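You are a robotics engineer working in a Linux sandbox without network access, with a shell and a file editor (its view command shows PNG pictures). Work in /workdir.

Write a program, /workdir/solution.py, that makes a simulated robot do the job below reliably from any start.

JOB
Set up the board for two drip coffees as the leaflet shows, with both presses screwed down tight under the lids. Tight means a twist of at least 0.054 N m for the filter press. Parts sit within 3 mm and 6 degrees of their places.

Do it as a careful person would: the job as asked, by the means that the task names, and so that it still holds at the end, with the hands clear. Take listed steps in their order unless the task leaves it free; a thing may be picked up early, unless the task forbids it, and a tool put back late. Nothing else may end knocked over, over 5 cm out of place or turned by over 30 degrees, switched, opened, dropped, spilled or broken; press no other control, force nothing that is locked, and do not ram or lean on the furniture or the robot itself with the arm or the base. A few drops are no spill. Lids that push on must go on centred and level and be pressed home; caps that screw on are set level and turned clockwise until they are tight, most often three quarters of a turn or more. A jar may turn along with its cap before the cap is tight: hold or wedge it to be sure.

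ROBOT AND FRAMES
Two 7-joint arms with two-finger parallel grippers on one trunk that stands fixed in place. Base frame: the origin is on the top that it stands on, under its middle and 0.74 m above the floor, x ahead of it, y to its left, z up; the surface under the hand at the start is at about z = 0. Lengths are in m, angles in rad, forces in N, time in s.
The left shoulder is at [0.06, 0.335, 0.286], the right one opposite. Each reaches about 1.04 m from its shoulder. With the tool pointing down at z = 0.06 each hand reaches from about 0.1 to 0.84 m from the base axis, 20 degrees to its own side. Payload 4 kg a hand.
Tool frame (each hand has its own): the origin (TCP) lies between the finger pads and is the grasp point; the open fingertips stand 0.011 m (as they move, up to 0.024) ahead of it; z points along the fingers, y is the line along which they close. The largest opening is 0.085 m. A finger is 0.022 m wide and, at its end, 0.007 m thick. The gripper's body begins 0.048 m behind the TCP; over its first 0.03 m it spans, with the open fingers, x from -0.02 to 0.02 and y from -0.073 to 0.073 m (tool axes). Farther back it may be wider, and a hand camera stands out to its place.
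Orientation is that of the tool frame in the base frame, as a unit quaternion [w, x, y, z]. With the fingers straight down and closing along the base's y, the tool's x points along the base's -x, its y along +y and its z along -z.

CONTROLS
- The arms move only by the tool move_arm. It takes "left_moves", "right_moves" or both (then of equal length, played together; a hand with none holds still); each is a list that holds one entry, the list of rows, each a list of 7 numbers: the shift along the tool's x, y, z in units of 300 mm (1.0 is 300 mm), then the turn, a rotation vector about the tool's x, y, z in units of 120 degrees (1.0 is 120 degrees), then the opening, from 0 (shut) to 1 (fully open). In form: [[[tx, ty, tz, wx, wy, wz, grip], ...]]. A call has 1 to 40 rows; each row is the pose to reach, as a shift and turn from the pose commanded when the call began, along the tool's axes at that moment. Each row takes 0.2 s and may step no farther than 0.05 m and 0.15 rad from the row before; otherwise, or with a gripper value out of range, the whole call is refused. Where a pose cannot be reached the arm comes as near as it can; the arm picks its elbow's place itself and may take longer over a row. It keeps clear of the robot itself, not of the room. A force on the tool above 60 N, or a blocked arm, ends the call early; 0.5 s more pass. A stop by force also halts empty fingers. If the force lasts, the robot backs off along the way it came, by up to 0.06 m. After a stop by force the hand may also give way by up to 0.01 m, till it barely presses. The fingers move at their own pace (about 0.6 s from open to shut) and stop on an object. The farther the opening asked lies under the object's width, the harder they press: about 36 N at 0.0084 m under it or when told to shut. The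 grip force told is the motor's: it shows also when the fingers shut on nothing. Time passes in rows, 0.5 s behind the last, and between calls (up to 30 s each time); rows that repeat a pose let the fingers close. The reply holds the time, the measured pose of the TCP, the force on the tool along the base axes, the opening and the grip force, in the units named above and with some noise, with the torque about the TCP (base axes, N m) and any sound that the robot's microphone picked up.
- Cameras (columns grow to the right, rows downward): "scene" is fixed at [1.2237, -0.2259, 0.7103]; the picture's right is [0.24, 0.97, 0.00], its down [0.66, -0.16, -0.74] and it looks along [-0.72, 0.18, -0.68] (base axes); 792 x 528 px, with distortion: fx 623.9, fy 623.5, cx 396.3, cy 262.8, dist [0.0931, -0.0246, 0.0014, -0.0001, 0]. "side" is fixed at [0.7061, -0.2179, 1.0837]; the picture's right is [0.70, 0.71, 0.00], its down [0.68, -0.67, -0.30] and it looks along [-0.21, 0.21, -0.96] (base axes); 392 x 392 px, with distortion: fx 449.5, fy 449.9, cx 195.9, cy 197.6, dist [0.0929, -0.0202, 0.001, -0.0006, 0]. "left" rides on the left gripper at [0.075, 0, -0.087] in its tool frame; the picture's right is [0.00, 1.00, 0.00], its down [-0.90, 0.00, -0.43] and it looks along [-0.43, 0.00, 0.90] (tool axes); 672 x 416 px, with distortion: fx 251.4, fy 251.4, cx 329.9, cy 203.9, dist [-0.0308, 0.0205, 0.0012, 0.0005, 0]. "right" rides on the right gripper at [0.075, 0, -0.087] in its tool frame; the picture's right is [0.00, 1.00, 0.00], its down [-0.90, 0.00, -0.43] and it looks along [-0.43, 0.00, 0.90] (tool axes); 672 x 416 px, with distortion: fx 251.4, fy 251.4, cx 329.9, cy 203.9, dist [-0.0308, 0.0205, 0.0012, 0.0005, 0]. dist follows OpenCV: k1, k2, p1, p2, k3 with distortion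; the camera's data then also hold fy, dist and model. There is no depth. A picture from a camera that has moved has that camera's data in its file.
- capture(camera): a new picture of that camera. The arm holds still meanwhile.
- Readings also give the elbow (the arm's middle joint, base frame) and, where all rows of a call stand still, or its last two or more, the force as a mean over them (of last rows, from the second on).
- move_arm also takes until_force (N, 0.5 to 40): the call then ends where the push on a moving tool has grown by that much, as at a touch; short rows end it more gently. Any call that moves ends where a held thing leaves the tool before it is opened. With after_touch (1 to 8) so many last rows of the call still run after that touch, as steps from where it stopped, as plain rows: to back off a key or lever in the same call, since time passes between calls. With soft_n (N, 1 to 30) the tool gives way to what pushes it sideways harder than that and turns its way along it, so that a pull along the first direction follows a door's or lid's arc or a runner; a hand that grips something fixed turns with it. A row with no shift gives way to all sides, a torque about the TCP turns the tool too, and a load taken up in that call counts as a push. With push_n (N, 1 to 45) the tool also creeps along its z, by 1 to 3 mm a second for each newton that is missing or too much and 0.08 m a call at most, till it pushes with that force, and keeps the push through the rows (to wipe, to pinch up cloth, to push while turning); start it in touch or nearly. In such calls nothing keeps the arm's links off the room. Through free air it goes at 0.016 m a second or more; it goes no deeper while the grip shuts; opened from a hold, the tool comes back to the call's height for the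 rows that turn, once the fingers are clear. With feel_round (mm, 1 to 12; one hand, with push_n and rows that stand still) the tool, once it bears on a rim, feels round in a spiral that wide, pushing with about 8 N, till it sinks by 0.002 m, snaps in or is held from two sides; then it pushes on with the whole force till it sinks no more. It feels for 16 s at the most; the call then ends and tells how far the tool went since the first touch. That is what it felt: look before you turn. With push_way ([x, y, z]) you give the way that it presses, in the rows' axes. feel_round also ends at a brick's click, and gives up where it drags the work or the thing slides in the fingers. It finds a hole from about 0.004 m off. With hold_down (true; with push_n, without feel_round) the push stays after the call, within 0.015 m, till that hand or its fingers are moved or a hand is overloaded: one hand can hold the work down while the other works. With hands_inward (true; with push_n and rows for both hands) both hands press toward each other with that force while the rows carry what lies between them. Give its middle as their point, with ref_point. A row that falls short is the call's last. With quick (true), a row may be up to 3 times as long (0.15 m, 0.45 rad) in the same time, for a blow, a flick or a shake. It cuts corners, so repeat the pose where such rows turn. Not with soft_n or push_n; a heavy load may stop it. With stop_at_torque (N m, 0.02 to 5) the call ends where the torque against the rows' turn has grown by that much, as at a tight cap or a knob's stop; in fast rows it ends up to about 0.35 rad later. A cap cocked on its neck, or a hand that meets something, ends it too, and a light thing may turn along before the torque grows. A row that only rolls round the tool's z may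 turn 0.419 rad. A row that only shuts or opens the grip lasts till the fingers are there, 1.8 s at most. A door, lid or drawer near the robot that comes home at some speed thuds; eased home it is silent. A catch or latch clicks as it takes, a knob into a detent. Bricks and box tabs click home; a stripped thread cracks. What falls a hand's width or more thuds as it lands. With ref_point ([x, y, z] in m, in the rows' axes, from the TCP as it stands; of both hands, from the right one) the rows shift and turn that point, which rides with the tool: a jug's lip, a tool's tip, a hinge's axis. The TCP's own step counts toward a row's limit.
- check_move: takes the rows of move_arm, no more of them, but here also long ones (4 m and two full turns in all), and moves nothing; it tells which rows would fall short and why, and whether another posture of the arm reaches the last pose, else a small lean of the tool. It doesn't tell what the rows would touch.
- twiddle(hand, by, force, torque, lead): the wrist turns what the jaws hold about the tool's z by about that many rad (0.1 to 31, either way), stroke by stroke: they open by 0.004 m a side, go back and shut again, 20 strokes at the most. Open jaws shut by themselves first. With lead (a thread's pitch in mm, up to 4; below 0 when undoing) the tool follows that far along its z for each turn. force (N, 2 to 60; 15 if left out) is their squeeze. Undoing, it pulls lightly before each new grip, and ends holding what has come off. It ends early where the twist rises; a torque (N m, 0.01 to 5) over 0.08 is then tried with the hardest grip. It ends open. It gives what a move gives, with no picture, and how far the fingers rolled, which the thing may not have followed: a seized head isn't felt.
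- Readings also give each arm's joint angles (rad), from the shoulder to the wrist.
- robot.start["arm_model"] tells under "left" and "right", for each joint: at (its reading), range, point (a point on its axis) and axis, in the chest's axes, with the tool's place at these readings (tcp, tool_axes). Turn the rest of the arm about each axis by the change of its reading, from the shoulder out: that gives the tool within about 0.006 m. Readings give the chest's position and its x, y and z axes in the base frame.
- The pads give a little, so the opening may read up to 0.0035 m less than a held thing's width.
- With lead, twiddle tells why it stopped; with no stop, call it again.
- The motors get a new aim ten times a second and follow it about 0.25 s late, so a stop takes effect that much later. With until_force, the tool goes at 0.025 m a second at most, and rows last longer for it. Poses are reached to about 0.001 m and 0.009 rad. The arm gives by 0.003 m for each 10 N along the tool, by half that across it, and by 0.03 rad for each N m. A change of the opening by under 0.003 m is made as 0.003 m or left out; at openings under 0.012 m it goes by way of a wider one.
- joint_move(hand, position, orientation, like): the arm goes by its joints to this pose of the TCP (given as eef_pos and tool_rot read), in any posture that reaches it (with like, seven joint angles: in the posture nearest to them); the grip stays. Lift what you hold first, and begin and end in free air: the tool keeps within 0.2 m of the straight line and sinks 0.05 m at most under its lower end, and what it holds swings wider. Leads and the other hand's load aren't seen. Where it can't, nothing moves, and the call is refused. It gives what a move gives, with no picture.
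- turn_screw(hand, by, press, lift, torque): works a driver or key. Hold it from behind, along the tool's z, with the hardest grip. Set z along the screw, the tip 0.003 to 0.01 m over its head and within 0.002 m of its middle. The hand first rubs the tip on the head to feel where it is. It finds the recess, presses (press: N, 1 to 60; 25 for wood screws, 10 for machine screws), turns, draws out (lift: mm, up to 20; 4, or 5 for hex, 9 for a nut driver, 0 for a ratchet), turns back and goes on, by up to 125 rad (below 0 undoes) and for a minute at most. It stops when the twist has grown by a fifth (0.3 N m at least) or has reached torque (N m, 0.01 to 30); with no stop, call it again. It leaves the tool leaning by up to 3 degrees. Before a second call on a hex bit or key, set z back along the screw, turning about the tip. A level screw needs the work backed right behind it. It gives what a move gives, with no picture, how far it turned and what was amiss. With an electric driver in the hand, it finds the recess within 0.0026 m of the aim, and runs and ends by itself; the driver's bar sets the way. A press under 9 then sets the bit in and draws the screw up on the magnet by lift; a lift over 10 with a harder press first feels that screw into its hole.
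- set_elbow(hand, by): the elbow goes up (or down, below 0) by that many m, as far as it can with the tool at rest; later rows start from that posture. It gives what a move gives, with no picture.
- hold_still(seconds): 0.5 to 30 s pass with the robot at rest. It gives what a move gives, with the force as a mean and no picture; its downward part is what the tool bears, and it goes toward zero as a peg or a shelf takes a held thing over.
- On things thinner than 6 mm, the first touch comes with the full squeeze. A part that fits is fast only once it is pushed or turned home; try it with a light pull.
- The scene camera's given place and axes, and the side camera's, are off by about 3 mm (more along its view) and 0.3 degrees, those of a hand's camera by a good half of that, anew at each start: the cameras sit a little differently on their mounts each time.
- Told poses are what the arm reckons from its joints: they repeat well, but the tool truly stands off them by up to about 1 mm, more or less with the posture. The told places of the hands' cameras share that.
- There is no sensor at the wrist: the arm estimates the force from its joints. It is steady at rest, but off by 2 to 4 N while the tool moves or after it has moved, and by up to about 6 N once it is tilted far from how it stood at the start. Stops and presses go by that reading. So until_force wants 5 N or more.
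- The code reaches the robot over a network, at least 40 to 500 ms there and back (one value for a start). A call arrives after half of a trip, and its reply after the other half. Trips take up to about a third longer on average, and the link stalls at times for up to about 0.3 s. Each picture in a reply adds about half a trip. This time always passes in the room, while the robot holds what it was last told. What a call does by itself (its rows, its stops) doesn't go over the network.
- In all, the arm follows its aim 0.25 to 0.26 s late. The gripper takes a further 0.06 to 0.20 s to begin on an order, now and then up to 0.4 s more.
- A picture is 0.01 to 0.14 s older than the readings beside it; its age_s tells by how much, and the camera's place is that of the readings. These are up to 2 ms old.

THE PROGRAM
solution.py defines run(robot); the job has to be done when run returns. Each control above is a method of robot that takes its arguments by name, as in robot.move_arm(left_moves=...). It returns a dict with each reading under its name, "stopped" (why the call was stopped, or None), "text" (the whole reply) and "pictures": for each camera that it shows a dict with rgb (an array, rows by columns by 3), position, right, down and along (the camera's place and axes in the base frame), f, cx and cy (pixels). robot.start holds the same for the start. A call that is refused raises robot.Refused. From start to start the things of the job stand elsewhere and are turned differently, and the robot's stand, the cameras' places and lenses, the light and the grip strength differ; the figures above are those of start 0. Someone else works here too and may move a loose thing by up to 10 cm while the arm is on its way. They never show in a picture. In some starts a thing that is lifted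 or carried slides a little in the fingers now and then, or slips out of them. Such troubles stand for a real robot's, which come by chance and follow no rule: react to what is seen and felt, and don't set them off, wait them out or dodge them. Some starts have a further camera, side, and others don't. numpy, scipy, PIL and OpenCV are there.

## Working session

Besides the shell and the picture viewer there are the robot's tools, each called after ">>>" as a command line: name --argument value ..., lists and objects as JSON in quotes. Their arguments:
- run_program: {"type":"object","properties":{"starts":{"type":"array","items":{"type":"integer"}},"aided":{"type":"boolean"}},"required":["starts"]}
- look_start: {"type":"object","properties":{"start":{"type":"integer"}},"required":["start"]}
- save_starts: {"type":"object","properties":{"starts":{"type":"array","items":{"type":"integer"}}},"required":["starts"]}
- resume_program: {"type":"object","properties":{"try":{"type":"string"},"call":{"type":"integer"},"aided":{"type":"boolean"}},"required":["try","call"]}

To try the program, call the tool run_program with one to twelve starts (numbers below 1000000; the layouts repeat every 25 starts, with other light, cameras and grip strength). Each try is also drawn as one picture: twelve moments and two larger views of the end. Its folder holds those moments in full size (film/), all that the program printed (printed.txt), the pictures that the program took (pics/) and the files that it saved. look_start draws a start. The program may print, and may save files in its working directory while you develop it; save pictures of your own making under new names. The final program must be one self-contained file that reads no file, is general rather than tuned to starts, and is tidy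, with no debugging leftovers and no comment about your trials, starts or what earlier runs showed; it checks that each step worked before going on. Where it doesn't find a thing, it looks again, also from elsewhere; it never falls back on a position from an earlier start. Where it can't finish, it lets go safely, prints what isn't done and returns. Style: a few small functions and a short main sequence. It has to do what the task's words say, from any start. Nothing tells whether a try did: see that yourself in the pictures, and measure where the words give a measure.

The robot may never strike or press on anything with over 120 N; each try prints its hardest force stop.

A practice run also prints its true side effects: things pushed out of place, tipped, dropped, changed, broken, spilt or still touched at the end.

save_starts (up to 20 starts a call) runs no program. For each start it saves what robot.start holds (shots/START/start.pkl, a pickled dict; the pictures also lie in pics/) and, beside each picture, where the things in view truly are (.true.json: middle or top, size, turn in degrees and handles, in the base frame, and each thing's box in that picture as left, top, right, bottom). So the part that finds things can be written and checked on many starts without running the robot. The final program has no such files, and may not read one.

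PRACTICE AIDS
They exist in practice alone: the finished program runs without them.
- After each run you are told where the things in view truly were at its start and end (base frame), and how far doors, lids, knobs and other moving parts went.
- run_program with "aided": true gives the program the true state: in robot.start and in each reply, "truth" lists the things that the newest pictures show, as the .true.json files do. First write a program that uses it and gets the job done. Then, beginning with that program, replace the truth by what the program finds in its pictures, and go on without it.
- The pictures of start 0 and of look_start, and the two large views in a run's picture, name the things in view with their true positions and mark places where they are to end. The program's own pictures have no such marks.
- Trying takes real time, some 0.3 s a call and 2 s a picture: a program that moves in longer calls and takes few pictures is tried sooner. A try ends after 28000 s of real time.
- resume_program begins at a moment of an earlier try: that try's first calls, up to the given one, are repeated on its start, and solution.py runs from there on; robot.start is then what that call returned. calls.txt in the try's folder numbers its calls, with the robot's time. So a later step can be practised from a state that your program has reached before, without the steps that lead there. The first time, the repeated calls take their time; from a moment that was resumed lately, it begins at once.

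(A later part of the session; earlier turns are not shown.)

```bash
cd /workdir && wc -l solution.py dev/p*.py && cmp solution.py final_v2.py; cat dev/p0_head.py dev/p1_geom.py
```

```text
  1310 solution.py
    99 dev/p0_head.py
   140 dev/p1_geom.py
    37 dev/p2_truth.py
   259 dev/p2_vision.py
   271 dev/p3_arm.py
   542 dev/p4_skills.py
    35 dev/p9_dev.py
    57 dev/pf.py
    14 dev/pv.py
  2764 total
"""Set up the board for two drip coffees: tin, glasses, plates, chambers, presses, lids.

A pose is [x, y, z, heading, tilt]: the fingers close level and across the heading, the
hand camera stands out along it, and the tool leans from the vertical towards it by tilt.
Lengths are in m and angles in rad.
"""
from collections import namedtuple
from contextlib import suppress
from dataclasses import dataclass, field, replace
from functools import cached_property

import cv2
import numpy as np
from scipy.optimize import least_squares
from scipy.spatial.transform import Rotation

# width: between the pads; tips: lowest fingertip height over the part's foot; seat: height
# of its foot once assembled; match: least ring score from afar; shade: range of its top's log
# brightness against the table; rings: (radius, height) of the edges that show from above.
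Kind = namedtuple("Kind", "radius height width tips seat match shade rings")
KINDS = {
    "tin": Kind(0.024, 0.046, 0.048, 0.026, 0.012, 0.77, (-0.15, 2), [(0.024, 0.046)]),
    "glass": Kind(0.029, 0.072, 0.057, 0.046, 0.012, 0.66, (-0.3, 0.35), [(0.0274, 0.072)]),
    "plate": Kind(0.038, 0.018, 0.058, 0.009, 0.078, 0.63, (-0.4, 2), [(0.0382, 0.008), (0.0278, 0.0175)]),
    "chamber": Kind(0.037, 0.055, 0.051, 0.035, 0.086, 0.75, (-4, -0.55), [(0.0243, 0.055)]),
    "press": Kind(0.022, 0.045, 0.016, 0.035, 0.1075, 0.56, (-0.3, 2), [(0.0222, 0.002), (0.007, 0.045)]),
    "lid": Kind(0.028, 0.033, 0.015, 0.023, 0.136, 0.6, (-1.2, 0.05), [(0.0282, 0.007), (0.007, 0.033)]),
}
# A part that has fallen over is gripped across the circle at the height waist. lean: of its axis
# from upright; turn: enough of that for it to settle on its foot; rings, sides: its edges.
Fall = namedtuple("Fall", "radius height width waist lean turn match rings sides")
FALLS = {
    "glass": Fall(0.047, 0.058, 0.0545, 0.04, 1.5, 1.35, 0.25, [(0.0217, 0), (0.0212, 0.0087), (0.027, 0.071)],
                  [(0.0222, 0.004, 0.0272, 0.066)]),
    "chamber": Fall(0.045, 0.055, 0.051, 0.014, np.pi / 2, 1.1, 0.2, [(0.025, 0)],
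                    [(0.0252, z0, 0.0252, z1) for z0, z1 in ((0.004, 0.019), (0.019, 0.034), (0.048, 0.054))]
                    + [(0.028, z, 0.033, z) for z in (0.0375, 0.0445)]),
    "press": Fall(0.045, 0.042, 0.0444, 0.001, 1.885, 1.35, 0.52, [(0.0215, 0.001)],
                  [(0.0045, 0.012, 0.0045, 0.029), (0.0073, 0.036, 0.0073, 0.043)]),
    "lid": Fall(0.029, 0.045, 0.0564, 0.007, 2.25, 1.5, 0.4, [(0.02, 0), (0.0286, 0.007)], []),
}
STEPS = [("tin", 0)] + [(name, slot) for name in list(KINDS)[1:] for slot in (-1, 1)]
BOARD = np.array([0.135, 0.05, 0.02])      # half length, half width, top
PITCH = 0.085                              # from recess to recess
RECESS = [(0.0253, 0)]                     # its edge, as a ring
MARGINS = [(x, y, BOARD[2]) for x in (-0.125, -0.045, 0.045, 0.125) for y in (-0.04, 0.04)]
# Views of the recesses that fix a hand camera: slot, height, turn of the hand.
BOARD_VIEWS = [(0, 0.2, 1.4), (-1, 0.11, 1.4), (1, 0.11, 0), (-1, 0.2, 0), (1, 0.2, -1.4), (0, 0.11, -1.4)]
LEAFLET = np.array([0.21, 0.097, 0.265])   # half length, half depth, top
SLOPE = np.radians(60)                     # of the leaflet's sheet
HANDLE_AXIS, HANDLE_TOP = 0.041, 0.047     # over the chamber's foot
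KNOB_TOP = 0.149                           # of a press that is screwed down
THREAD = 8 * np.pi                         # turn of a press from its first bite to its stop
LEAD = 0.001                               # its way down in one full turn

SHOULDERS = {"left": np.array([0.06, 0.33, 0.286]), "right": np.array([0.06, -0.33, 0.286])}
UPPER_ARM, FOREARM, HAND = 0.4208, 0.3143, 0.3095
SPAN = (0.255, 0.728)                      # from shoulder to wrist
JOINT_LIMITS = np.array([(-2.8, -0.18, 0.28, -2.9, -1.95, -2.95), (2.8, 2.0, 2.5, 2.9, 1.95, 2.95)])
EASY_ROLLS = [1.35, 2.65]                  # of forearm and hand, for poses to work in
JOINT_SENSES = {"left": [-1, 1, 1, 1, 1, 1], "right": [1, 1, 1, -1, 1, -1]}
STIFFNESS = 2000                           # N/m along the tool
FULL_OPENING = 0.085
LENS, SIGHT = np.array([0.075, 0, -0.087]), np.array([-0.43, 0, 0.9])   # hand camera, tool frame
HOVER = 0.09
ASIDE = 0.06                               # the hand draws back so far to look straight down
PAST_WAIST = 0.008                         # the fingertips reach so far past a fallen part's axis
RIM_GRIP = 0.1675                          # TCP height on a press's knob, fingertips over the rim
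TILTS = np.radians([0, 10, 20, 30, 38, 45, 51, 57, -10, -20, -30])
TILT_LIMITS = np.radians([-42, 56])
UP = np.array([0, 0, 1.0, 0, 0])
TURN = np.array([0, 0, 0, 1.0, 0])
# The robot's post, pole and arm columns as upright cylinders: x, y, z, radius, half height.
TRUNK = ([(0, 0, 0, 0.055, 0.09), (0.045, 0, 0, 0.035, 0.09), (-0.06, 0, 0, 0.04, 0.09)]
         + [(0.018 - 0.23 * z, 0, z, 0.024, 0.03) for z in np.arange(0.11, 0.8, 0.06)]
         + [(x, y, 0, 0.06, 0.36) for x, y, _ in SHOULDERS.values()])
CHANCE = np.random.default_rng(0)
Sighting = namedtuple("Sighting", "name foot weight eye")


class Trouble(Exception):
    """A step did not work out."""


@dataclass(eq=False)
class Part:
    name: str
    foot: np.ndarray                       # of a fallen part: the point under its waist
    yaw: float = 0.0                       # of a chamber's handles, or towards a fallen part's foot
    fallen: bool = False
    slot: int = None                       # the recess it is assembled in, if any
    turned: float = 0.0                    # how far a press has been screwed in
    strained: float = 0.0                  # how far it has taken its chamber along under a hard push

    @property
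    def kind(self):
        return (FALLS if self.fallen else KINDS)[self.name]


# ---------------------------------------------------------------- geometry

def wrap(angle, period=2 * np.pi):
    return (angle + period / 2) % period - period / 2


def direction(angle):
    return np.stack([np.cos(angle), np.sin(angle), np.zeros_like(angle)], -1)


def on_table(place, points):
    """Points given in the frame [x, y, yaw] of a thing on the table, in the base frame."""
    place, points = np.asarray(place, float)[..., None, :], np.asarray(points, float)
    along, across = direction(place[..., 2]), direction(place[..., 2] + np.pi / 2)
    return place * [1, 1, 0] + points[:, :1] * along + points[:, 1:2] * across + points * [0, 0, 1]


def tool_axes(poses):
    """The tool's x, y and z as the columns of a matrix for each pose."""
    ahead, tilt, up = direction(poses[..., 3]), poses[..., 4:5], UP[:3]
    x, z = ahead * np.cos(tilt) + up * np.sin(tilt), ahead * np.sin(tilt) - up * np.cos(tilt)
    return np.stack([x, np.cross(z, x), z], -1)


def backed_off(poses, by):
    out = np.array(poses, float)
    out[..., :3] -= by * tool_axes(out)[..., 2]
    return out


def finger_lead(opening):
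    """How far the fingertips stand ahead of the TCP."""
    return np.sqrt(0.057 ** 2 - ((opening - 0.0118) / 2) ** 2) - 0.0327


def to_polar(side, poses):
    """Azimuth, radius and height of the wrist from the shoulder, relative heading, tilt."""
    x, y, z = np.moveaxis(backed_off(poses, HAND)[..., :3] - SHOULDERS[side], -1, 0)
    azimuth = np.arctan2(y, x)
    return np.stack([azimuth, np.hypot(x, y), z, wrap(poses[..., 3] - azimuth), poses[..., 4]], -1)


def from_polar(side, polar):
    azimuth, radius, z, turn, tilt = np.moveaxis(np.asarray(polar, float), -1, 0)
    x, y, shoulder_z = SHOULDERS[side]
    wrist = [x + radius * np.cos(azimuth), y + radius * np.sin(azimuth), shoulder_z + z]
    return backed_off(np.stack(wrist + [azimuth + turn, tilt], -1), -HAND)


def within_span(polar):
    """Polar poses with the radius cut to what the arm spans without leaning backwards."""
    polar = np.array(polar)
    z = polar[:, 2]
    near, far, upright = np.sqrt(np.maximum(
        [(SPAN[0] + 0.001) ** 2 - z ** 2, (SPAN[1] - 0.001) ** 2 - z ** 2, FOREARM ** 2 - (z - 0.415) ** 2], 0))
    polar[:, 1] = np.clip(polar[:, 1], np.maximum(near, upright - 0.07), far)
    return polar


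def detours(ends):
    """Ways between two polar poses, as the height to rise to and poses to pass; plain ones first."""
    for radius in (None, 0.4, 0.3, 0.2):
        for height in (0.18, 0.24, 0.3, 0.36, 0.42):
            level = height + HAND - SHOULDERS["left"][2]
            yield height, [(azimuth, radius, level, turn, 0) for azimuth, _, _, turn, _ in ends if radius]
    for swerve in CHANCE.normal(size=(60, 2, 5)) * [0.3, 0.1, 0.07, 0.4, 0.2]:
        yield 0.14, ends + swerve + UP * 0.15


def posture(side, poses, roll=0.0):
    """Joint angles for poses, with the elbow up and the forearm's roll near the given one.

    The third joint stays at zero and is left out.
    """
    azimuth, radius, z = to_polar(side, poses)[:, :3].T
    cosine = (radius ** 2 + z ** 2 - UPPER_ARM ** 2 - FOREARM ** 2) / (2 * UPPER_ARM * FOREARM)
    elbow = np.arccos(np.clip(cosine, -1, 1))
    shoulder = np.arctan2(radius, z) - np.arctan2(FOREARM * np.sin(elbow), UPPER_ARM + FOREARM * np.cos(elbow))
    forearm = Rotation.from_euler("ZY", np.c_[azimuth, shoulder + elbow])
    wrist = (forearm.inv() * Rotation.from_matrix(tool_axes(poses) * [-1, -1, 1])).as_euler("ZYZ")
    flipped = abs(wrap(wrist[:, 0] - roll)) > np.pi / 2
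    wrist[flipped] = wrap(wrist[flipped] * [1, -1, 1] + [np.pi, 0, np.pi])
    return np.c_[azimuth, shoulder, elbow, wrist]


def limbs(side, joints):
    """Elbow, wrist, TCP and the tool's axes for joint angles."""
    upper_arm = Rotation.from_euler("ZY", joints[:, :2])
    forearm = upper_arm * Rotation.from_euler("Y", joints[:, 2:3])
    axes = (forearm * Rotation.from_euler("ZYZ", joints[:, 3:])).as_matrix() * [-1, -1, 1]
    elbow = SHOULDERS[side] + upper_arm.apply([0, 0, UPPER_ARM])
    wrist = elbow + forearm.apply([0, 0, FOREARM])
    return elbow, wrist, wrist + HAND * axes[:, :, 2], axes


def hand_balls(opening):
    """Balls (x, y, z, radius) in the tool frame: fingers, links, the camera's view, body, camera."""
    tip, pad, link = finger_lead(opening), opening / 2 + 0.006, 0.042 + 0.27 * opening
    balls = [(x, s * pad, tip - z, 0.008)
             for s in (-1, 1) for x in (-0.005, 0.005) for z in (0.008, 0.022)]
    balls += [(0, s * (pad + 0.004), tip - 0.04, 0.016) for s in (-1, 1)]
    balls += [(0, s * (link - 0.005), z, 0.021) for s in (-1, 1) for z in (-0.05, -0.075)]
    balls += [(0.04, 0, -0.04, 0.012), (0, 0, -0.075, 0.03), (0.07, 0, -0.1, 0.026), (-0.035, 0, -0.1, 0.028)]
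    balls += [(0.055, y, -0.15, 0.028) for y in (-0.028, 0.028)]
    balls += [(0, 0, z, 0.05) for z in np.linspace(-0.125, -HAND, 4)]
    return np.array(balls)


def arm_balls(side, joints, balls):
    """Centres and radii in the base frame of the hand's balls, followed by the arm's."""
    elbow, wrist, tcp, axes = limbs(side, joints)
    hand = tcp[:, None] + balls[:, :3] @ axes.transpose(0, 2, 1)
    links = [SHOULDERS[side] + t * (elbow - SHOULDERS[side]) for t in (0.55, 0.7, 0.85, 1)]
    links += [elbow + t * (wrist - elbow) for t in (0.25, 0.5, 0.75)]
    return np.hstack([hand, np.stack(links, 1)]), np.r_[balls[:, 3], [0.05] * len(links)]


def faces(place, normals, offsets):
    """The planes of a convex block that stands at [x, y, yaw], as rows of normal and offset."""
    normals = on_table([0, 0, place[2]], normals)
    return np.c_[normals, offsets + normals[:, :2] @ place[:2]]


def grasp_poses(part, foot, headings, tilt, tips):
    """Poses that hold a part standing at foot, with the lowest finger corner at tips."""
    poses = np.stack(np.broadcast_arrays(*foot, headings, tilt), -1).astype(float)
    axes = tool_axes(poses)
    corner = 0.011 * np.clip(poses[..., 4:5] / 0.8, -1, 1)
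    poses[..., :3] += corner * axes[..., 0] - finger_lead(part.kind.width) * axes[..., 2]
    poses[..., 2] += tips + (0.011 - abs(corner[..., 0])) * abs(np.sin(poses[..., 4]))
    return poses


def tip_height(part, headings):
    """A chamber is held above its handles unless they point along the fingers' gap."""
    if part.name != "chamber":
        return np.full(np.shape(headings), part.kind.tips)
    return np.where(abs(wrap(headings - part.yaw, np.pi)) < 0.45, part.kind.tips, HANDLE_TOP)
```

```bash
cd /workdir && cat dev/p2_vision.py
```

```text
# ---------------------------------------------------------------- seeing

class View:
    """A picture as log brightness and redness, with its camera moved by a known error."""

    def __init__(self, picture, mount=np.zeros(6)):
        self.picture = picture
        axes = np.array([picture["right"], picture["down"], picture["along"]]).T
        self.position = picture["position"] + axes @ mount[:3]
        self.axes = axes @ Rotation.from_rotvec(mount[3:]).as_matrix()

    @cached_property
    def image(self):
        red, green, blue = cv2.split(np.log(np.float32(self.picture["rgb"]) + 12))
        return cv2.merge([(red + green + blue) / 3, red - green])

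    def pixels(self, points):
        x, y, z = np.moveaxis((points - self.position) @ self.axes, -1, 0)
        x, y = x / np.maximum(z, 1e-3), y / np.maximum(z, 1e-3)
        camera, r = self.picture, np.minimum(x * x + y * y, 2.6)
        k1, k2, p1, p2, k3 = camera.get("dist", np.zeros(5))
        scale = 1 + r * (k1 + r * (k2 + r * k3)) + 2 * np.clip(p1 * y + p2 * x, -0.1, 0.1)
        return np.stack([camera["cx"] + camera["f"] * (x * scale + p2 * r),
                         camera["cy"] + camera.get("fy", camera["f"]) * (y * scale + p1 * r)], -1)

    def plan(self, points):
        """The picture at a grid of points; NaN where it doesn't show them."""
        return cv2.remap(self.image, np.float32(self.pixels(points)), None, cv2.INTER_LINEAR,
                         borderValue=(np.nan, np.nan))


def grid(centre, reach, step):
    """A level square of points; x grows with the column and y with the row."""
    marks = step * np.arange(-round(reach / step), round(reach / step) + 1)
    return np.stack(np.broadcast_arrays(marks, marks[:, None], 0), -1) + centre


def frame(left, right, low, high, gap):
    """Pairs of points along a rectangle's sides: those within it, then those around it."""
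    pairs = []
    for inset in (gap, -gap):
        pairs.append([(x, y) for x in np.linspace(left, right, 7)[1:-1] for y in (low + inset, high - inset)]
                     + [(x, y) for y in np.linspace(low, high, 5)[1:-1] for x in (left + inset, right - inset)])
    return np.array(pairs)


def board_outline(gap):
    x, y, z = BOARD
    return np.insert(frame(-x, x, -y, y, gap), 2, z, axis=2)


def leaflet_outline(gap):
    """The pale sheet against the room, and against the dark plan view printed on it."""
    sheet = np.hstack([frame(-LEAFLET[0], LEAFLET[0], 0, 0.3, min(gap, 0.012)),
                       frame(0.01, 0.193, 0.013, 0.079, min(gap, 0.007))[::-1]])
    sheet[1, :16] = frame(-LEAFLET[0], LEAFLET[0], 0, 0.3, gap)[1]
    return sheet @ [(1, 0, 0), (0, np.cos(SLOPE), np.sin(SLOPE))] + [0, -LEAFLET[1], 0.003]


def search(views, outline, channels):
    """The place [x, y, yaw] where an outline stands out most in brightness and redness."""
    places = np.mgrid[0:1:0.025, -0.6:0.6:0.025, -np.pi:np.pi:np.pi / 12].reshape(3, -1).T
    steps = np.mgrid[-1:2, -1:2, -5:6:5].reshape(3, -1).T
    for gap in 0.03 * 0.7 ** np.arange(7):
        points = np.float32(on_table(places, outline(gap).reshape(-1, 3)))
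        score = 0
        for view in views:
            seen = np.vstack([view.plan(part) for part in np.array_split(points, 4)]) @ channels
            score += np.nan_to_num(np.clip(np.subtract(*np.hsplit(seen, 2)), -1, 1)).mean(1)
        best = places[np.argsort(-score)[:600]]
        places = np.unique((best[:, None] + steps * gap / 3).reshape(-1, 3), axis=0)
    return best[0]


def find_leaflet(views):
    return search(views, leaflet_outline, np.float32([2.5, 2.5]))


def find_board(views):
    return search(views, board_outline, np.float32([0, 1.6]))


def edge_field(image, pixel):
    """Edges as vectors at twice their normal's angle, up to 1 long; pixel: the picture's, in cells."""
    image = cv2.GaussianBlur(image * np.float32([1, 2]), (0, 0), 0.6 * pixel)
    down, right = np.nan_to_num(np.gradient(image, axis=(0, 1))) * pixel
    edges = ((right + 1j * down) ** 2).sum(-1) / ((right ** 2 + down ** 2).sum(-1) + 0.03 ** 2)
    return np.float32(np.dstack([edges.real, edges.imag]))


def ring_map(view, rings, centre, reach, step):
    """For a thing at each point of a grid: how well edges run along its rings, up to 1."""
    maps = []
    for radius, height in rings:
        margin, point = round(radius / step) + 4, centre + [0, 0, height]
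        pixel = max(step, np.linalg.norm(point - view.position) / view.picture["f"])
        edges = edge_field(view.plan(grid(point, (round(reach / step) + margin) * step, step)), pixel / step)
        spokes = grid(0, margin * step, step) @ [1, 1j, 0]
        band = np.exp(-0.5 * ((abs(spokes) - radius) / (0.9 * pixel)) ** 2)
        kernel = band * np.exp(2j * np.angle(spokes)) / band.sum()
        maps.append(cv2.matchTemplate(edges, np.float32(np.dstack([kernel.real, kernel.imag])), cv2.TM_CCORR))
    return np.average(maps, 0, np.sqrt(rings)[:, 0])


def centred(view, ring, foot):
    """The place near foot about which the picture of a ring is most alike all the way round."""
    radii = ring[0] + np.linspace(-0.0018, 0.0018, 13)
    spokes = radii[:, None, None] * direction(np.linspace(0, 2 * np.pi, 90, endpoint=False)) + [0, 0, ring[1]]
    for reach in (0.0024, 0.0005):
        feet = grid(foot, reach, reach / 5).reshape(-1, 3)
        plans = view.plan(feet[:, None] + spokes.reshape(-1, 3)).reshape(len(feet), len(radii), -1, 2)
        slopes = np.nan_to_num(np.tanh((plans[:, 2:] - plans[:, :-2]) * [5, 10]))
        foot = feet[(slopes.mean(2) ** 2).sum((1, 2)).argmax()]
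    return foot


def locate(view, rings, guess, reach):
    """The foot of the thing with these rings within reach of the guess; None if it isn't there."""
    scores = ring_map(view, rings, guess, reach, 0.001)
    if scores.max() > 0.5:
        return centred(view, rings[0], grid(guess, reach, 0.001).reshape(-1, 3)[scores.argmax()])
    return None


def handle_yaw(view, foot):
    """The direction in which a chamber's two dark handles stand out from it."""
    yaws = np.arange(0, np.pi, 0.005)
    spokes = direction(yaws[:, None, None] + [[0], [np.pi]])
    axis = foot + spokes * np.linspace(0.029, 0.036, 8)[:, None] + [0, 0, HANDLE_AXIS]
    across = np.cross(spokes, axis - view.position)
    across /= np.linalg.norm(across, axis=-1, keepdims=True)
    outer, inner = (np.array([view.plan((axis + side * across).reshape(len(yaws), -1, 3))[..., 0]
                              for side in (-offset, offset)]) for offset in (0.005, 0.003))
    edges = np.nan_to_num(np.tanh(2 * (outer - inner))).reshape(2, len(yaws), 2, -1).mean(-1)
    return yaws[(edges.min(0) + edges.mean(0)).sum(-1).argmax()]


def sight(view, part, reach):
    """Note where the part stands in the view."""
    foot = locate(view, part.kind.rings, part.foot, reach)
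    if foot is None:
        raise Trouble(f"a {part.name} is not where it was")
    part.foot = foot
    if part.name == "chamber":
        part.yaw = handle_yaw(view, foot)


def sight_seat(view, table, slot):
    """The middle of what takes the next part in a slot: the recess, or the rim on top."""
    if rim := table.rim(slot):
        sight(view, rim, 0.02)
        return rim.foot * [1, 1, 0]
    seen = locate(view, RECESS, table.recess(slot) + [0, 0, BOARD[2]], 0.02)
    if seen is None:
        raise Trouble("the board is not where it was")
    return seen * [1, 1, 0]


def sightings(view, level=0.0):
    """All that looks like a part standing at this level, by its rings and the colour of its top."""
    centre = view.position - view.axes[:, 2] * (view.position[2] - level) / view.axes[2, 2]
    points = grid(centre, 0.4, 0.002)
    for name, kind in KINDS.items():
        scores = ring_map(view, kind.rings, centre, 0.4, 0.002)
        peaks = (scores > kind.match) & (scores == cv2.dilate(scores, np.ones((15, 15))))
        radius, height = kind.rings[-1]
        for foot, score in zip(points[peaks], scores[peaks]):
            top, around = (np.nanmedian(view.plan(grid(foot + [0, 0, z], reach, reach / 5)), (0, 1))
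                           for reach, z in ((0.55 * radius, height), (0.08, 0)))
            shade, redness = top - around
            if kind.shade[0] < shade < kind.shade[1] and redness < (0.12 if name == "glass" else 0.42):
                yield Sighting(name, foot, score - kind.match + 0.1, view.position)


def add_parts(table, seen, least):
    """Give the table the parts that it lacks, first those that most sightings agree on."""
    while seen := [s for s in seen if table.lacks(s.name) and table.could_show(s)]:
        groups = [[o for o in seen if o.name == s.name and np.linalg.norm(o.foot - s.foot) < 0.01] for s in seen]
        supports = [sum(s.weight for s in group) for group in groups]
        if max(supports) < least:
            return
        best = groups[np.argmax(supports)]
        table.parts.append(Part(best[0].name, np.mean([s.foot for s in best], 0)))


def odd_spots(views, table):
    """Spots clear of all known things that look less green than the table around, plainest first."""
    spots, walls = table.spots(np.mgrid[-0.7:0.7:0.008, -0.65:0:0.008]), table.walls()
    spots = spots[(table.gap(spots, 0.012) > 0) & (spots @ walls[:, :3].T < walls[:, 3]).all(1)]
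    circle = direction(np.linspace(0, 2 * np.pi, 12, endpoint=False))
    inner, outer = (np.array([view.plan(spots[:, None] + ring)[..., 1] for view in views])
                    for ring in np.multiply.outer([0.008, 0.05], circle) + [0, 0, 0.02])
    redness = np.ma.median(np.ma.masked_invalid(inner.mean(-1, keepdims=True) - outer), 0).filled(0)
    redness[np.transpose([table.gap(spots + 0.05 * spoke, 0.01) < 0 for spoke in circle])] = 1
    spots = spots[np.argsort(-np.sort(redness)[:, 1] - 2 * np.minimum(table.gap(spots, 0), 0.025))]
    for _ in range(10):
        yield spots[0]
        spots = spots[np.linalg.norm(spots - spots[0], axis=1) > 0.05]


def fallen_edges(fall, places, eye):
    """Lines along the edges of a part that lies with its waist at x, y and its foot towards yaw."""
    lines = [direction(np.linspace(0, 2 * np.pi, 17)) * radius + [0, 0, height] for radius, height in fall.rings]
    lines += [np.linspace((s * r0, 0, h0), (s * r1, 0, h1), 17) for r0, h0, r1, h1 in fall.sides for s in (-1, 1)]
    waist = places * [1, 1, 0] + [0, 0, fall.width / 2 * np.sin(fall.lean)]
    axis = np.cos(fall.lean) * UP[:3] - np.sin(fall.lean) * direction(places[:, 2])
    across = np.cross(axis, waist - eye)
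    across /= np.linalg.norm(across, axis=1, keepdims=True)
    axes = np.stack([across, np.cross(axis, across), axis], 1)
    return (waist - fall.waist * axis)[:, None, None] + np.array(lines) @ axes[:, None]


def edge_match(view, lines, blur):
    """How well the picture's edges run along each line, up to 1."""
    edges = cv2.GaussianBlur(edge_field(view.image, 1), (0, 0), blur)
    pixels = np.float32(view.pixels(lines))
    pieces = np.diff(pixels, axis=2) @ [1, 1j] + 1e-6
    middles = (pixels[:, :, 1:] + pixels[:, :, :-1]).reshape(len(lines), -1, 2) / 2
    seen = (cv2.remap(edges, middles, None, cv2.INTER_LINEAR) @ [1, 1j]).reshape(pieces.shape)
    return -(seen * pieces.conj() ** 2 / abs(pieces)).real.sum(-1) / abs(pieces).sum(-1)


def find_fallen(views, name, spot):
    """The best fit of a fallen part near a spot in close views, and by how much it beats the bar."""
    fall, yaws, level = FALLS[name], np.arange(0, 2 * np.pi, np.pi / 12)[:, None, None], spot * UP[:3]
    places = (grid(spot - level, 0.024, 0.006) + direction(yaws) * (KINDS[name].height / 2 - fall.waist)
              + yaws[..., None] * UP[:3])
    steps = np.mgrid[-1:2, -1:2, -30:31:30].reshape(3, -1).T
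    for gap in 0.006 * 0.7 ** np.arange(6):
        places = np.unique(places.reshape(-1, 3), axis=0)
        matches = np.mean([edge_match(view, fallen_edges(fall, places, view.position - level) + level, 500 * gap)
                           for view in views], 0)
        scores = 0.7 * matches.mean(1) + 0.3 * matches.min(1)
        best = places[np.argsort(-scores)[:150]]
        places = best[:, None] + steps * gap / 3
    return scores.max() - fall.match, Part(name, best[0] * [1, 1, 0] + level, best[0, 2], fallen=True)


def fit_mount(pictures, board):
    """The hand camera's error and the board's place that explain the recesses in the pictures."""
    recesses = np.array([(slot * PITCH, 0, BOARD[2]) for slot in (-1, 0, 1)])

    def misses(values, marks):
        pixels = [View(picture, values[:6]).pixels(on_table(values[6:], recess[None])) - pixel
                  for picture, recess, pixel in marks]
        return np.r_[np.ravel(pixels) / 0.4, values[:6] / [0.002, 0.002, 0.004, 0.003, 0.003, 0.003]]

    values = np.r_[np.zeros(6), board]
    for reach in (0.02, 0.004, 0.003):
        marks = [(view.picture, recess, view.pixels(seen))
                 for view in (View(picture, values[:6]) for picture in pictures)
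                 for recess, guess in zip(recesses, on_table(values[6:], recesses))
                 if (seen := locate(view, RECESS, guess, reach)) is not None]
        if len(marks) < 10:
            raise Trouble("the board's recesses are not in sight")
        values = least_squares(misses, values, args=(marks,), loss="soft_l1", x_scale=0.001).x
    return values[:6], values[6:]
```

```bash
cd /workdir && cat dev/p3_arm.py
```

```text
# ---------------------------------------------------------------- the table and the arms

@dataclass
class Table:
    """Where things stand, as last seen. Board and leaflet are placed by [x, y, yaw]."""
    leaflet: np.ndarray
    board: np.ndarray
    free_points: list
    parts: list = field(default_factory=list)

    def recess(self, slot):
        return on_table(self.board, [(slot * PITCH, 0, 0)])[0]

    def spots(self, mesh):
        """The points of a mesh that is given along the leaflet and towards it."""
        return on_table(self.leaflet, np.insert(mesh.reshape(2, -1).T, 2, 0, axis=1))

    def stack(self, slot):
        return sorted((p for p in self.parts if p.slot == slot), key=lambda p: p.kind.seat)

    def rim(self, slot):
        """The topmost part in a slot, but for a press, which sits inside its chamber."""
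        return next((p for p in self.stack(slot)[::-1] if p.name != "press"), None)

    def top(self, slot):
        rim = self.rim(slot)
        return rim.foot[2] + rim.kind.height if rim else BOARD[2]

    def loose(self, name=None):
        return [p for p in self.parts if p.slot is None and name in (None, p.name)]

    def lacks(self, name):
        return sum(p.name == name for p in self.parts) < sum(step[0] == name for step in STEPS)

    def could_bear(self, foot, radius):
        """Whether a thing has room to rest there, on the table or on the board."""
        back_wall = self.walls()[2]
        return (self.gap(foot + [0, 0, radius + 0.001], radius) > 0 and back_wall[:3] @ foot < back_wall[3]
                and (foot[2] < 0.001 or self.gap(foot, 0.002) < 0))

    def could_show(self, sighting):
        """Whether a part could stand there, and nothing known lies in the line of sight."""
        height = KINDS[sighting.name].rings[0][1]
        top = sighting.foot + [0, 0, height]
        sight_line = top + np.outer(np.linspace(-height, 0.4, 60), sighting.eye - top) / (sighting.eye - top)[2]
        return self.could_bear(sighting.foot, 0.015) and self.gap(sight_line, 0).min() > -0.005

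    def move_board(self, place):
        """Note a new place for the board and all on it; its ends keep their nearest sense."""
        turn = wrap(place[2] - self.board[2], np.pi)
        self.board = np.r_[place[:2], self.board[2] + turn]
        for part in self.parts:
            if part.slot is not None:
                part.foot[:2], part.yaw = self.recess(part.slot)[:2], part.yaw + turn

    def blocks(self):
        """The board and the wedge of the leaflet, each as its planes."""
        sides = [(1, 0, 0), (-1, 0, 0), (0, 1, 0)]
        slope = (0, -np.sin(SLOPE), np.cos(SLOPE))
        reach = [*LEAFLET[[0, 0, 1, 2]], LEAFLET[1] * np.sin(SLOPE) + 0.002]
        return [faces(self.board, sides + [(0, -1, 0), (0, 0, 1)], BOARD[[0, 0, 1, 1, 2]]),
                faces(self.leaflet, sides + [(0, 0, 1), slope], reach)]

    def walls(self):
        """Where walls may be: behind the leaflet, and past the outermost things at both ends."""
        along = (np.array(self.free_points) - self.leaflet * [1, 1, 0]) @ direction(self.leaflet[2])
        ends = [max(along.max(), LEAFLET[0]) + 0.125, max(-along.min(), LEAFLET[0]) + 0.125]
        return faces(self.leaflet, [(1, 0, 0), (-1, 0, 0), (0, 1, 0)], ends + [0.13])

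    def gap(self, centres, radii, more=(), skip=None):
        """The gap between each ball and the nearest thing, but for parts that stand at skip."""
        parts = [p for p in self.parts if skip is None or np.hypot(*(p.foot - skip)[:2]) > 0.02]
        posts = np.array(TRUNK + list(more) + [(*p.foot, p.kind.radius, p.kind.height) for p in parts])
        x, y, z = np.moveaxis(centres[..., None, :] - posts[:, :3], -1, 0)
        gap = np.maximum(np.hypot(x, y) - posts[:, 3], abs(z) - posts[:, 4]).min(-1)
        for planes in self.blocks():
            gap = np.minimum(gap, (centres @ planes[:, :3].T - planes[:, 3]).max(-1))
        return gap - radii


class Arm:
    """One arm: its moves, its grip and its camera. The other arm rests while it works."""

    def __init__(self, robot, side, table):
        self.robot, self.side, self.table = robot, side, table
        self.reply = robot.start
        self.aim = self.pose()             # the pose last commanded, which rows start from
        self.opening = FULL_OPENING
        self.other = self.rest_pose = self.load = None
        self.resting = False
        self.load_offset = np.zeros(3)     # the held part's foot in the tool frame
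        self.load_tilt = 0.0               # the tool's tilt at which that part is upright
        self.mount = np.zeros(6)           # the camera's error: shift and turn in its own axes

    def reading(self, name):
        return np.array(self.reply[f"{self.side}_{name}"])

    def pose(self):
        axes = Rotation.from_quat(np.roll(self.reading("tool_rot"), -1)).as_matrix()
        heading = np.arctan2(axes[0, 1], -axes[1, 1])
        return np.r_[self.reading("eef_pos"), heading, np.arctan2(axes[:, 2] @ direction(heading), -axes[2, 2])]

    def joints(self):
        return np.delete(self.reading("joint angles"), 2) * JOINT_SENSES[self.side]

    def azimuth(self, point):
        x, y = np.moveaxis(np.asarray(point)[..., :2] - SHOULDERS[self.side][:2], -1, 0)
        return np.arctan2(y, x)

    def rows(self, poses):
        axes = tool_axes(self.aim)
        turns = Rotation.from_matrix(axes.T @ tool_axes(poses)).as_rotvec() / np.radians(120)
        grip = np.full(len(poses), self.opening / FULL_OPENING)
        return {f"{self.side}_moves": [np.c_[(poses[:, :3] - self.aim[:3]) @ axes / 0.3, turns, grip].tolist()]}

    def move(self, path, step=0.045, **options):
        """Take the tool straight through one pose or several. Tell whether it got to the end."""
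        self.resting = False
        path = np.vstack([self.aim, path])
        path[:, 3] = np.unwrap(path[:, 3])
        change = np.diff(path, axis=0)
        turns = np.linalg.norm(change[:, 3:], axis=1)
        length = np.r_[0, np.maximum(np.linalg.norm(change[:, :3], axis=1) / step, turns / 0.125).cumsum()]
        marks = np.linspace(0, length[-1], int(length[-1]) + 2)[1:]
        poses = np.stack([np.interp(marks, length, column) for column in path.T], 1)
        for part in np.array_split(poses, -(-len(poses) // (40 if turns.sum() < 2.9 else 22))):
            self.reply = self.robot.move_arm(**self.rows(part), **options)
            if "commanded pose is now the measured one" in self.reply["text"]:
                self.aim = self.pose()
                return False
            if self.reply["stopped"]:
                line = np.linspace(self.aim, part[-1], 1000)
                miss = line - self.pose()
                self.aim = line[(np.linalg.norm(miss[:, :3], axis=1) + 0.02 * abs(wrap(miss[:, 3]))).argmin()]
                return False
            self.aim = part[-1]
        return True

    def go(self, path, **options):
        if not self.move(path, **options):
            raise Trouble(f"the {self.side} arm was stopped on its way")

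    def swing(self, joints, halvings=3):
        """Go to a posture by the joints, which keeps the elbow up; in halves if that is refused."""
        _, _, (tcp,), (axes,) = limbs(self.side, joints[None])
        like = np.insert(joints * JOINT_SENSES[self.side], 2, 0)
        orientation = np.roll(Rotation.from_matrix(axes).as_quat(), 1)
        try:
            self.reply = self.robot.joint_move(hand=self.side, position=tcp.tolist(),
                                               orientation=orientation.tolist(), like=like.tolist())
        except self.robot.Refused:
            if not halvings:
                raise
            self.swing((self.joints() + joints) / 2, halvings - 1)
            self.swing(joints, halvings - 1)
        self.aim, self.resting = self.pose(), False
        if self.reply["stopped"]:
            raise Trouble(f"the {self.side} arm was stopped on its way")

    def grip(self, opening):
        self.opening = opening
        self.reply = self.robot.move_arm(**self.rows(self.aim[None]))

    def holds(self, part):
        return abs(self.reading("gripper_width") - part.kind.width) < (0.01 if part.fallen else 0.003)

    def balls(self):
        if self.load is None:
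            return hand_balls(self.opening)
        kind = self.load.kind
        middle = self.load_offset + tool_axes(np.r_[0, 0, 0, 0, self.load_tilt])[2] * kind.height / 2
        return np.vstack([hand_balls(kind.width), [*middle, np.hypot(kind.radius, kind.height / 2)]])

    def room(self, joints, balls, skip=None):
        """The least gap around hand and arm in each posture; negative where it can't be taken."""
        other = []
        if self.other.rest_pose is not None:
            other_joints = posture(self.other.side, self.other.rest_pose[None])
            (centres,), radii = arm_balls(self.other.side, other_joints, hand_balls(FULL_OPENING)[-8:])
            other = np.c_[centres, radii + 0.02, radii + 0.02]
        able = ((joints > JOINT_LIMITS[0]) & (joints < JOINT_LIMITS[1])).all(1)
        room = np.full(len(joints), -1.0)
        if able.any():
            centres, radii = arm_balls(self.side, joints[able], balls)
            walls = self.table.walls()
            to_walls = (walls[:, 3] - centres[:, :len(balls)] @ walls[:, :3].T).min(-1) - balls[:, 3]
            room[able] = np.c_[self.table.gap(centres, radii, other, skip), to_walls].min(1)
        return room

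    def rank(self, ways, costs, balls, skip=None):
        """Those ways (a few poses each) that are free, with their costs, the best first."""
        joints = posture(self.side, ways.reshape(-1, 5))
        room = self.room(joints, balls, skip) * (abs(joints[:, [3, 5]]) < EASY_ROLLS).all(1)
        room = room.reshape(len(ways), -1).min(1)
        costs = costs + 60 * np.maximum(0.02 - room, 0)
        return [(costs[i], ways[i]) for i in np.argsort(costs) if room[i] > 0.004]

    def route(self, goal):
        """Up, round the shoulder and down, as low and as straight as leaves room."""
        ends, balls = np.array([self.aim, goal]), self.balls()
        polar, roll = to_polar(self.side, ends), self.joints()[3]
        enough = min(0.03, self.room(posture(self.side, ends), balls).min() - 0.003)
        best, best_room = None, min(0.008, enough)
        for height, between in detours(polar):
            tops = polar + np.maximum(height - ends[:, 2:3], 0) * UP
            up, down = (from_polar(self.side, within_span(np.linspace(*leg, 10)))
                        for leg in zip(polar, tops))
            vias = from_polar(self.side, within_span([tops[0], *between, tops[1]]))
            vias = posture(self.side, vias, roll * np.eye(len(vias))[0])
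            sweep = np.linspace(vias[:-1], vias[1:], 30).reshape(-1, 6)
            room = self.room(np.vstack([posture(self.side, np.vstack([up, down])), sweep]), balls).min()
            if room > best_room:
                best, best_room = (up, vias, down[::-1]), room
            if room >= enough:
                break
        return best

    def follow(self, up, vias, down):
        if np.ptp(up, axis=0).max() > 0.004:
            self.go(up)
        for first, last in zip(vias, vias[1:]):
            for joints in np.linspace(first, last, int(np.linalg.norm((last - first)[:5]) / 1.1) + 2)[1:]:
                self.swing(joints)
        self.aim = down[0]
        if np.ptp(down, axis=0).max() > 0:
            self.go(down)

    def hop(self, goal):
        """Go straight to a pose nearby, if the way is free. Tell whether it was."""
        line = np.linspace(self.aim, goal + TURN * (self.aim[3] + wrap(goal[3] - self.aim[3]) - goal[3]), 16)
        if (np.linalg.norm((goal - self.aim)[:3]) > 0.1 or np.ptp(tool_axes(line)[..., 2], axis=0).max() > 0.15
                or self.room(posture(self.side, line), self.balls()).min() < 0.008):
            return False
        self.go(goal)
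        return True

    def raise_elbow(self):
        """Rows let the elbow drift sideways, where its room has not been checked."""
        (elbow,), *_ = limbs(self.side, posture(self.side, self.aim[None]))
        if np.linalg.norm(self.reading("elbow") - elbow) > 0.06:
            self.reply = self.robot.set_elbow(hand=self.side, by=0.2)

    def travel(self, ranked):
        """Go to the first pose of the best way that can be followed, and return that way."""
        if self.other.rest_pose is not None:
            self.other.rest()
        self.raise_elbow()
        for _, way in ranked[:12]:
            with suppress(self.robot.Refused):
                if not self.hop(way[0]):
                    if not (route := self.route(way[0])):
                        continue
                    self.follow(*route)
                if not self.robot.check_move(**self.rows(way)).get(f"{self.side} hand would fall short"):
                    return way
        raise Trouble(f"the {self.side} arm finds no way")

    def unfold(self):
        """Turn the camera outwards, so that the wrist can roll either way, and go to rest."""
        position = self.pose()[:3] * [1, 1, 0] + [0, 0, 0.36]
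        self.swing(posture(self.side, np.r_[position, self.azimuth(position), 0][None])[0])
        self.rest()

    def rest(self):
        """Wait high up, clear of the table and of the other arm."""
        if not self.resting:
            poses = from_polar(self.side, [(a, 0.27, 0.58, 0, np.pi / 2) for a in np.linspace(-0.9, 0.9, 13)])
            self.rest_pose = self.travel(self.rank(poses[:, None], abs(wrap(poses[:, 3])), self.balls()))[0]
            self.resting = True
```

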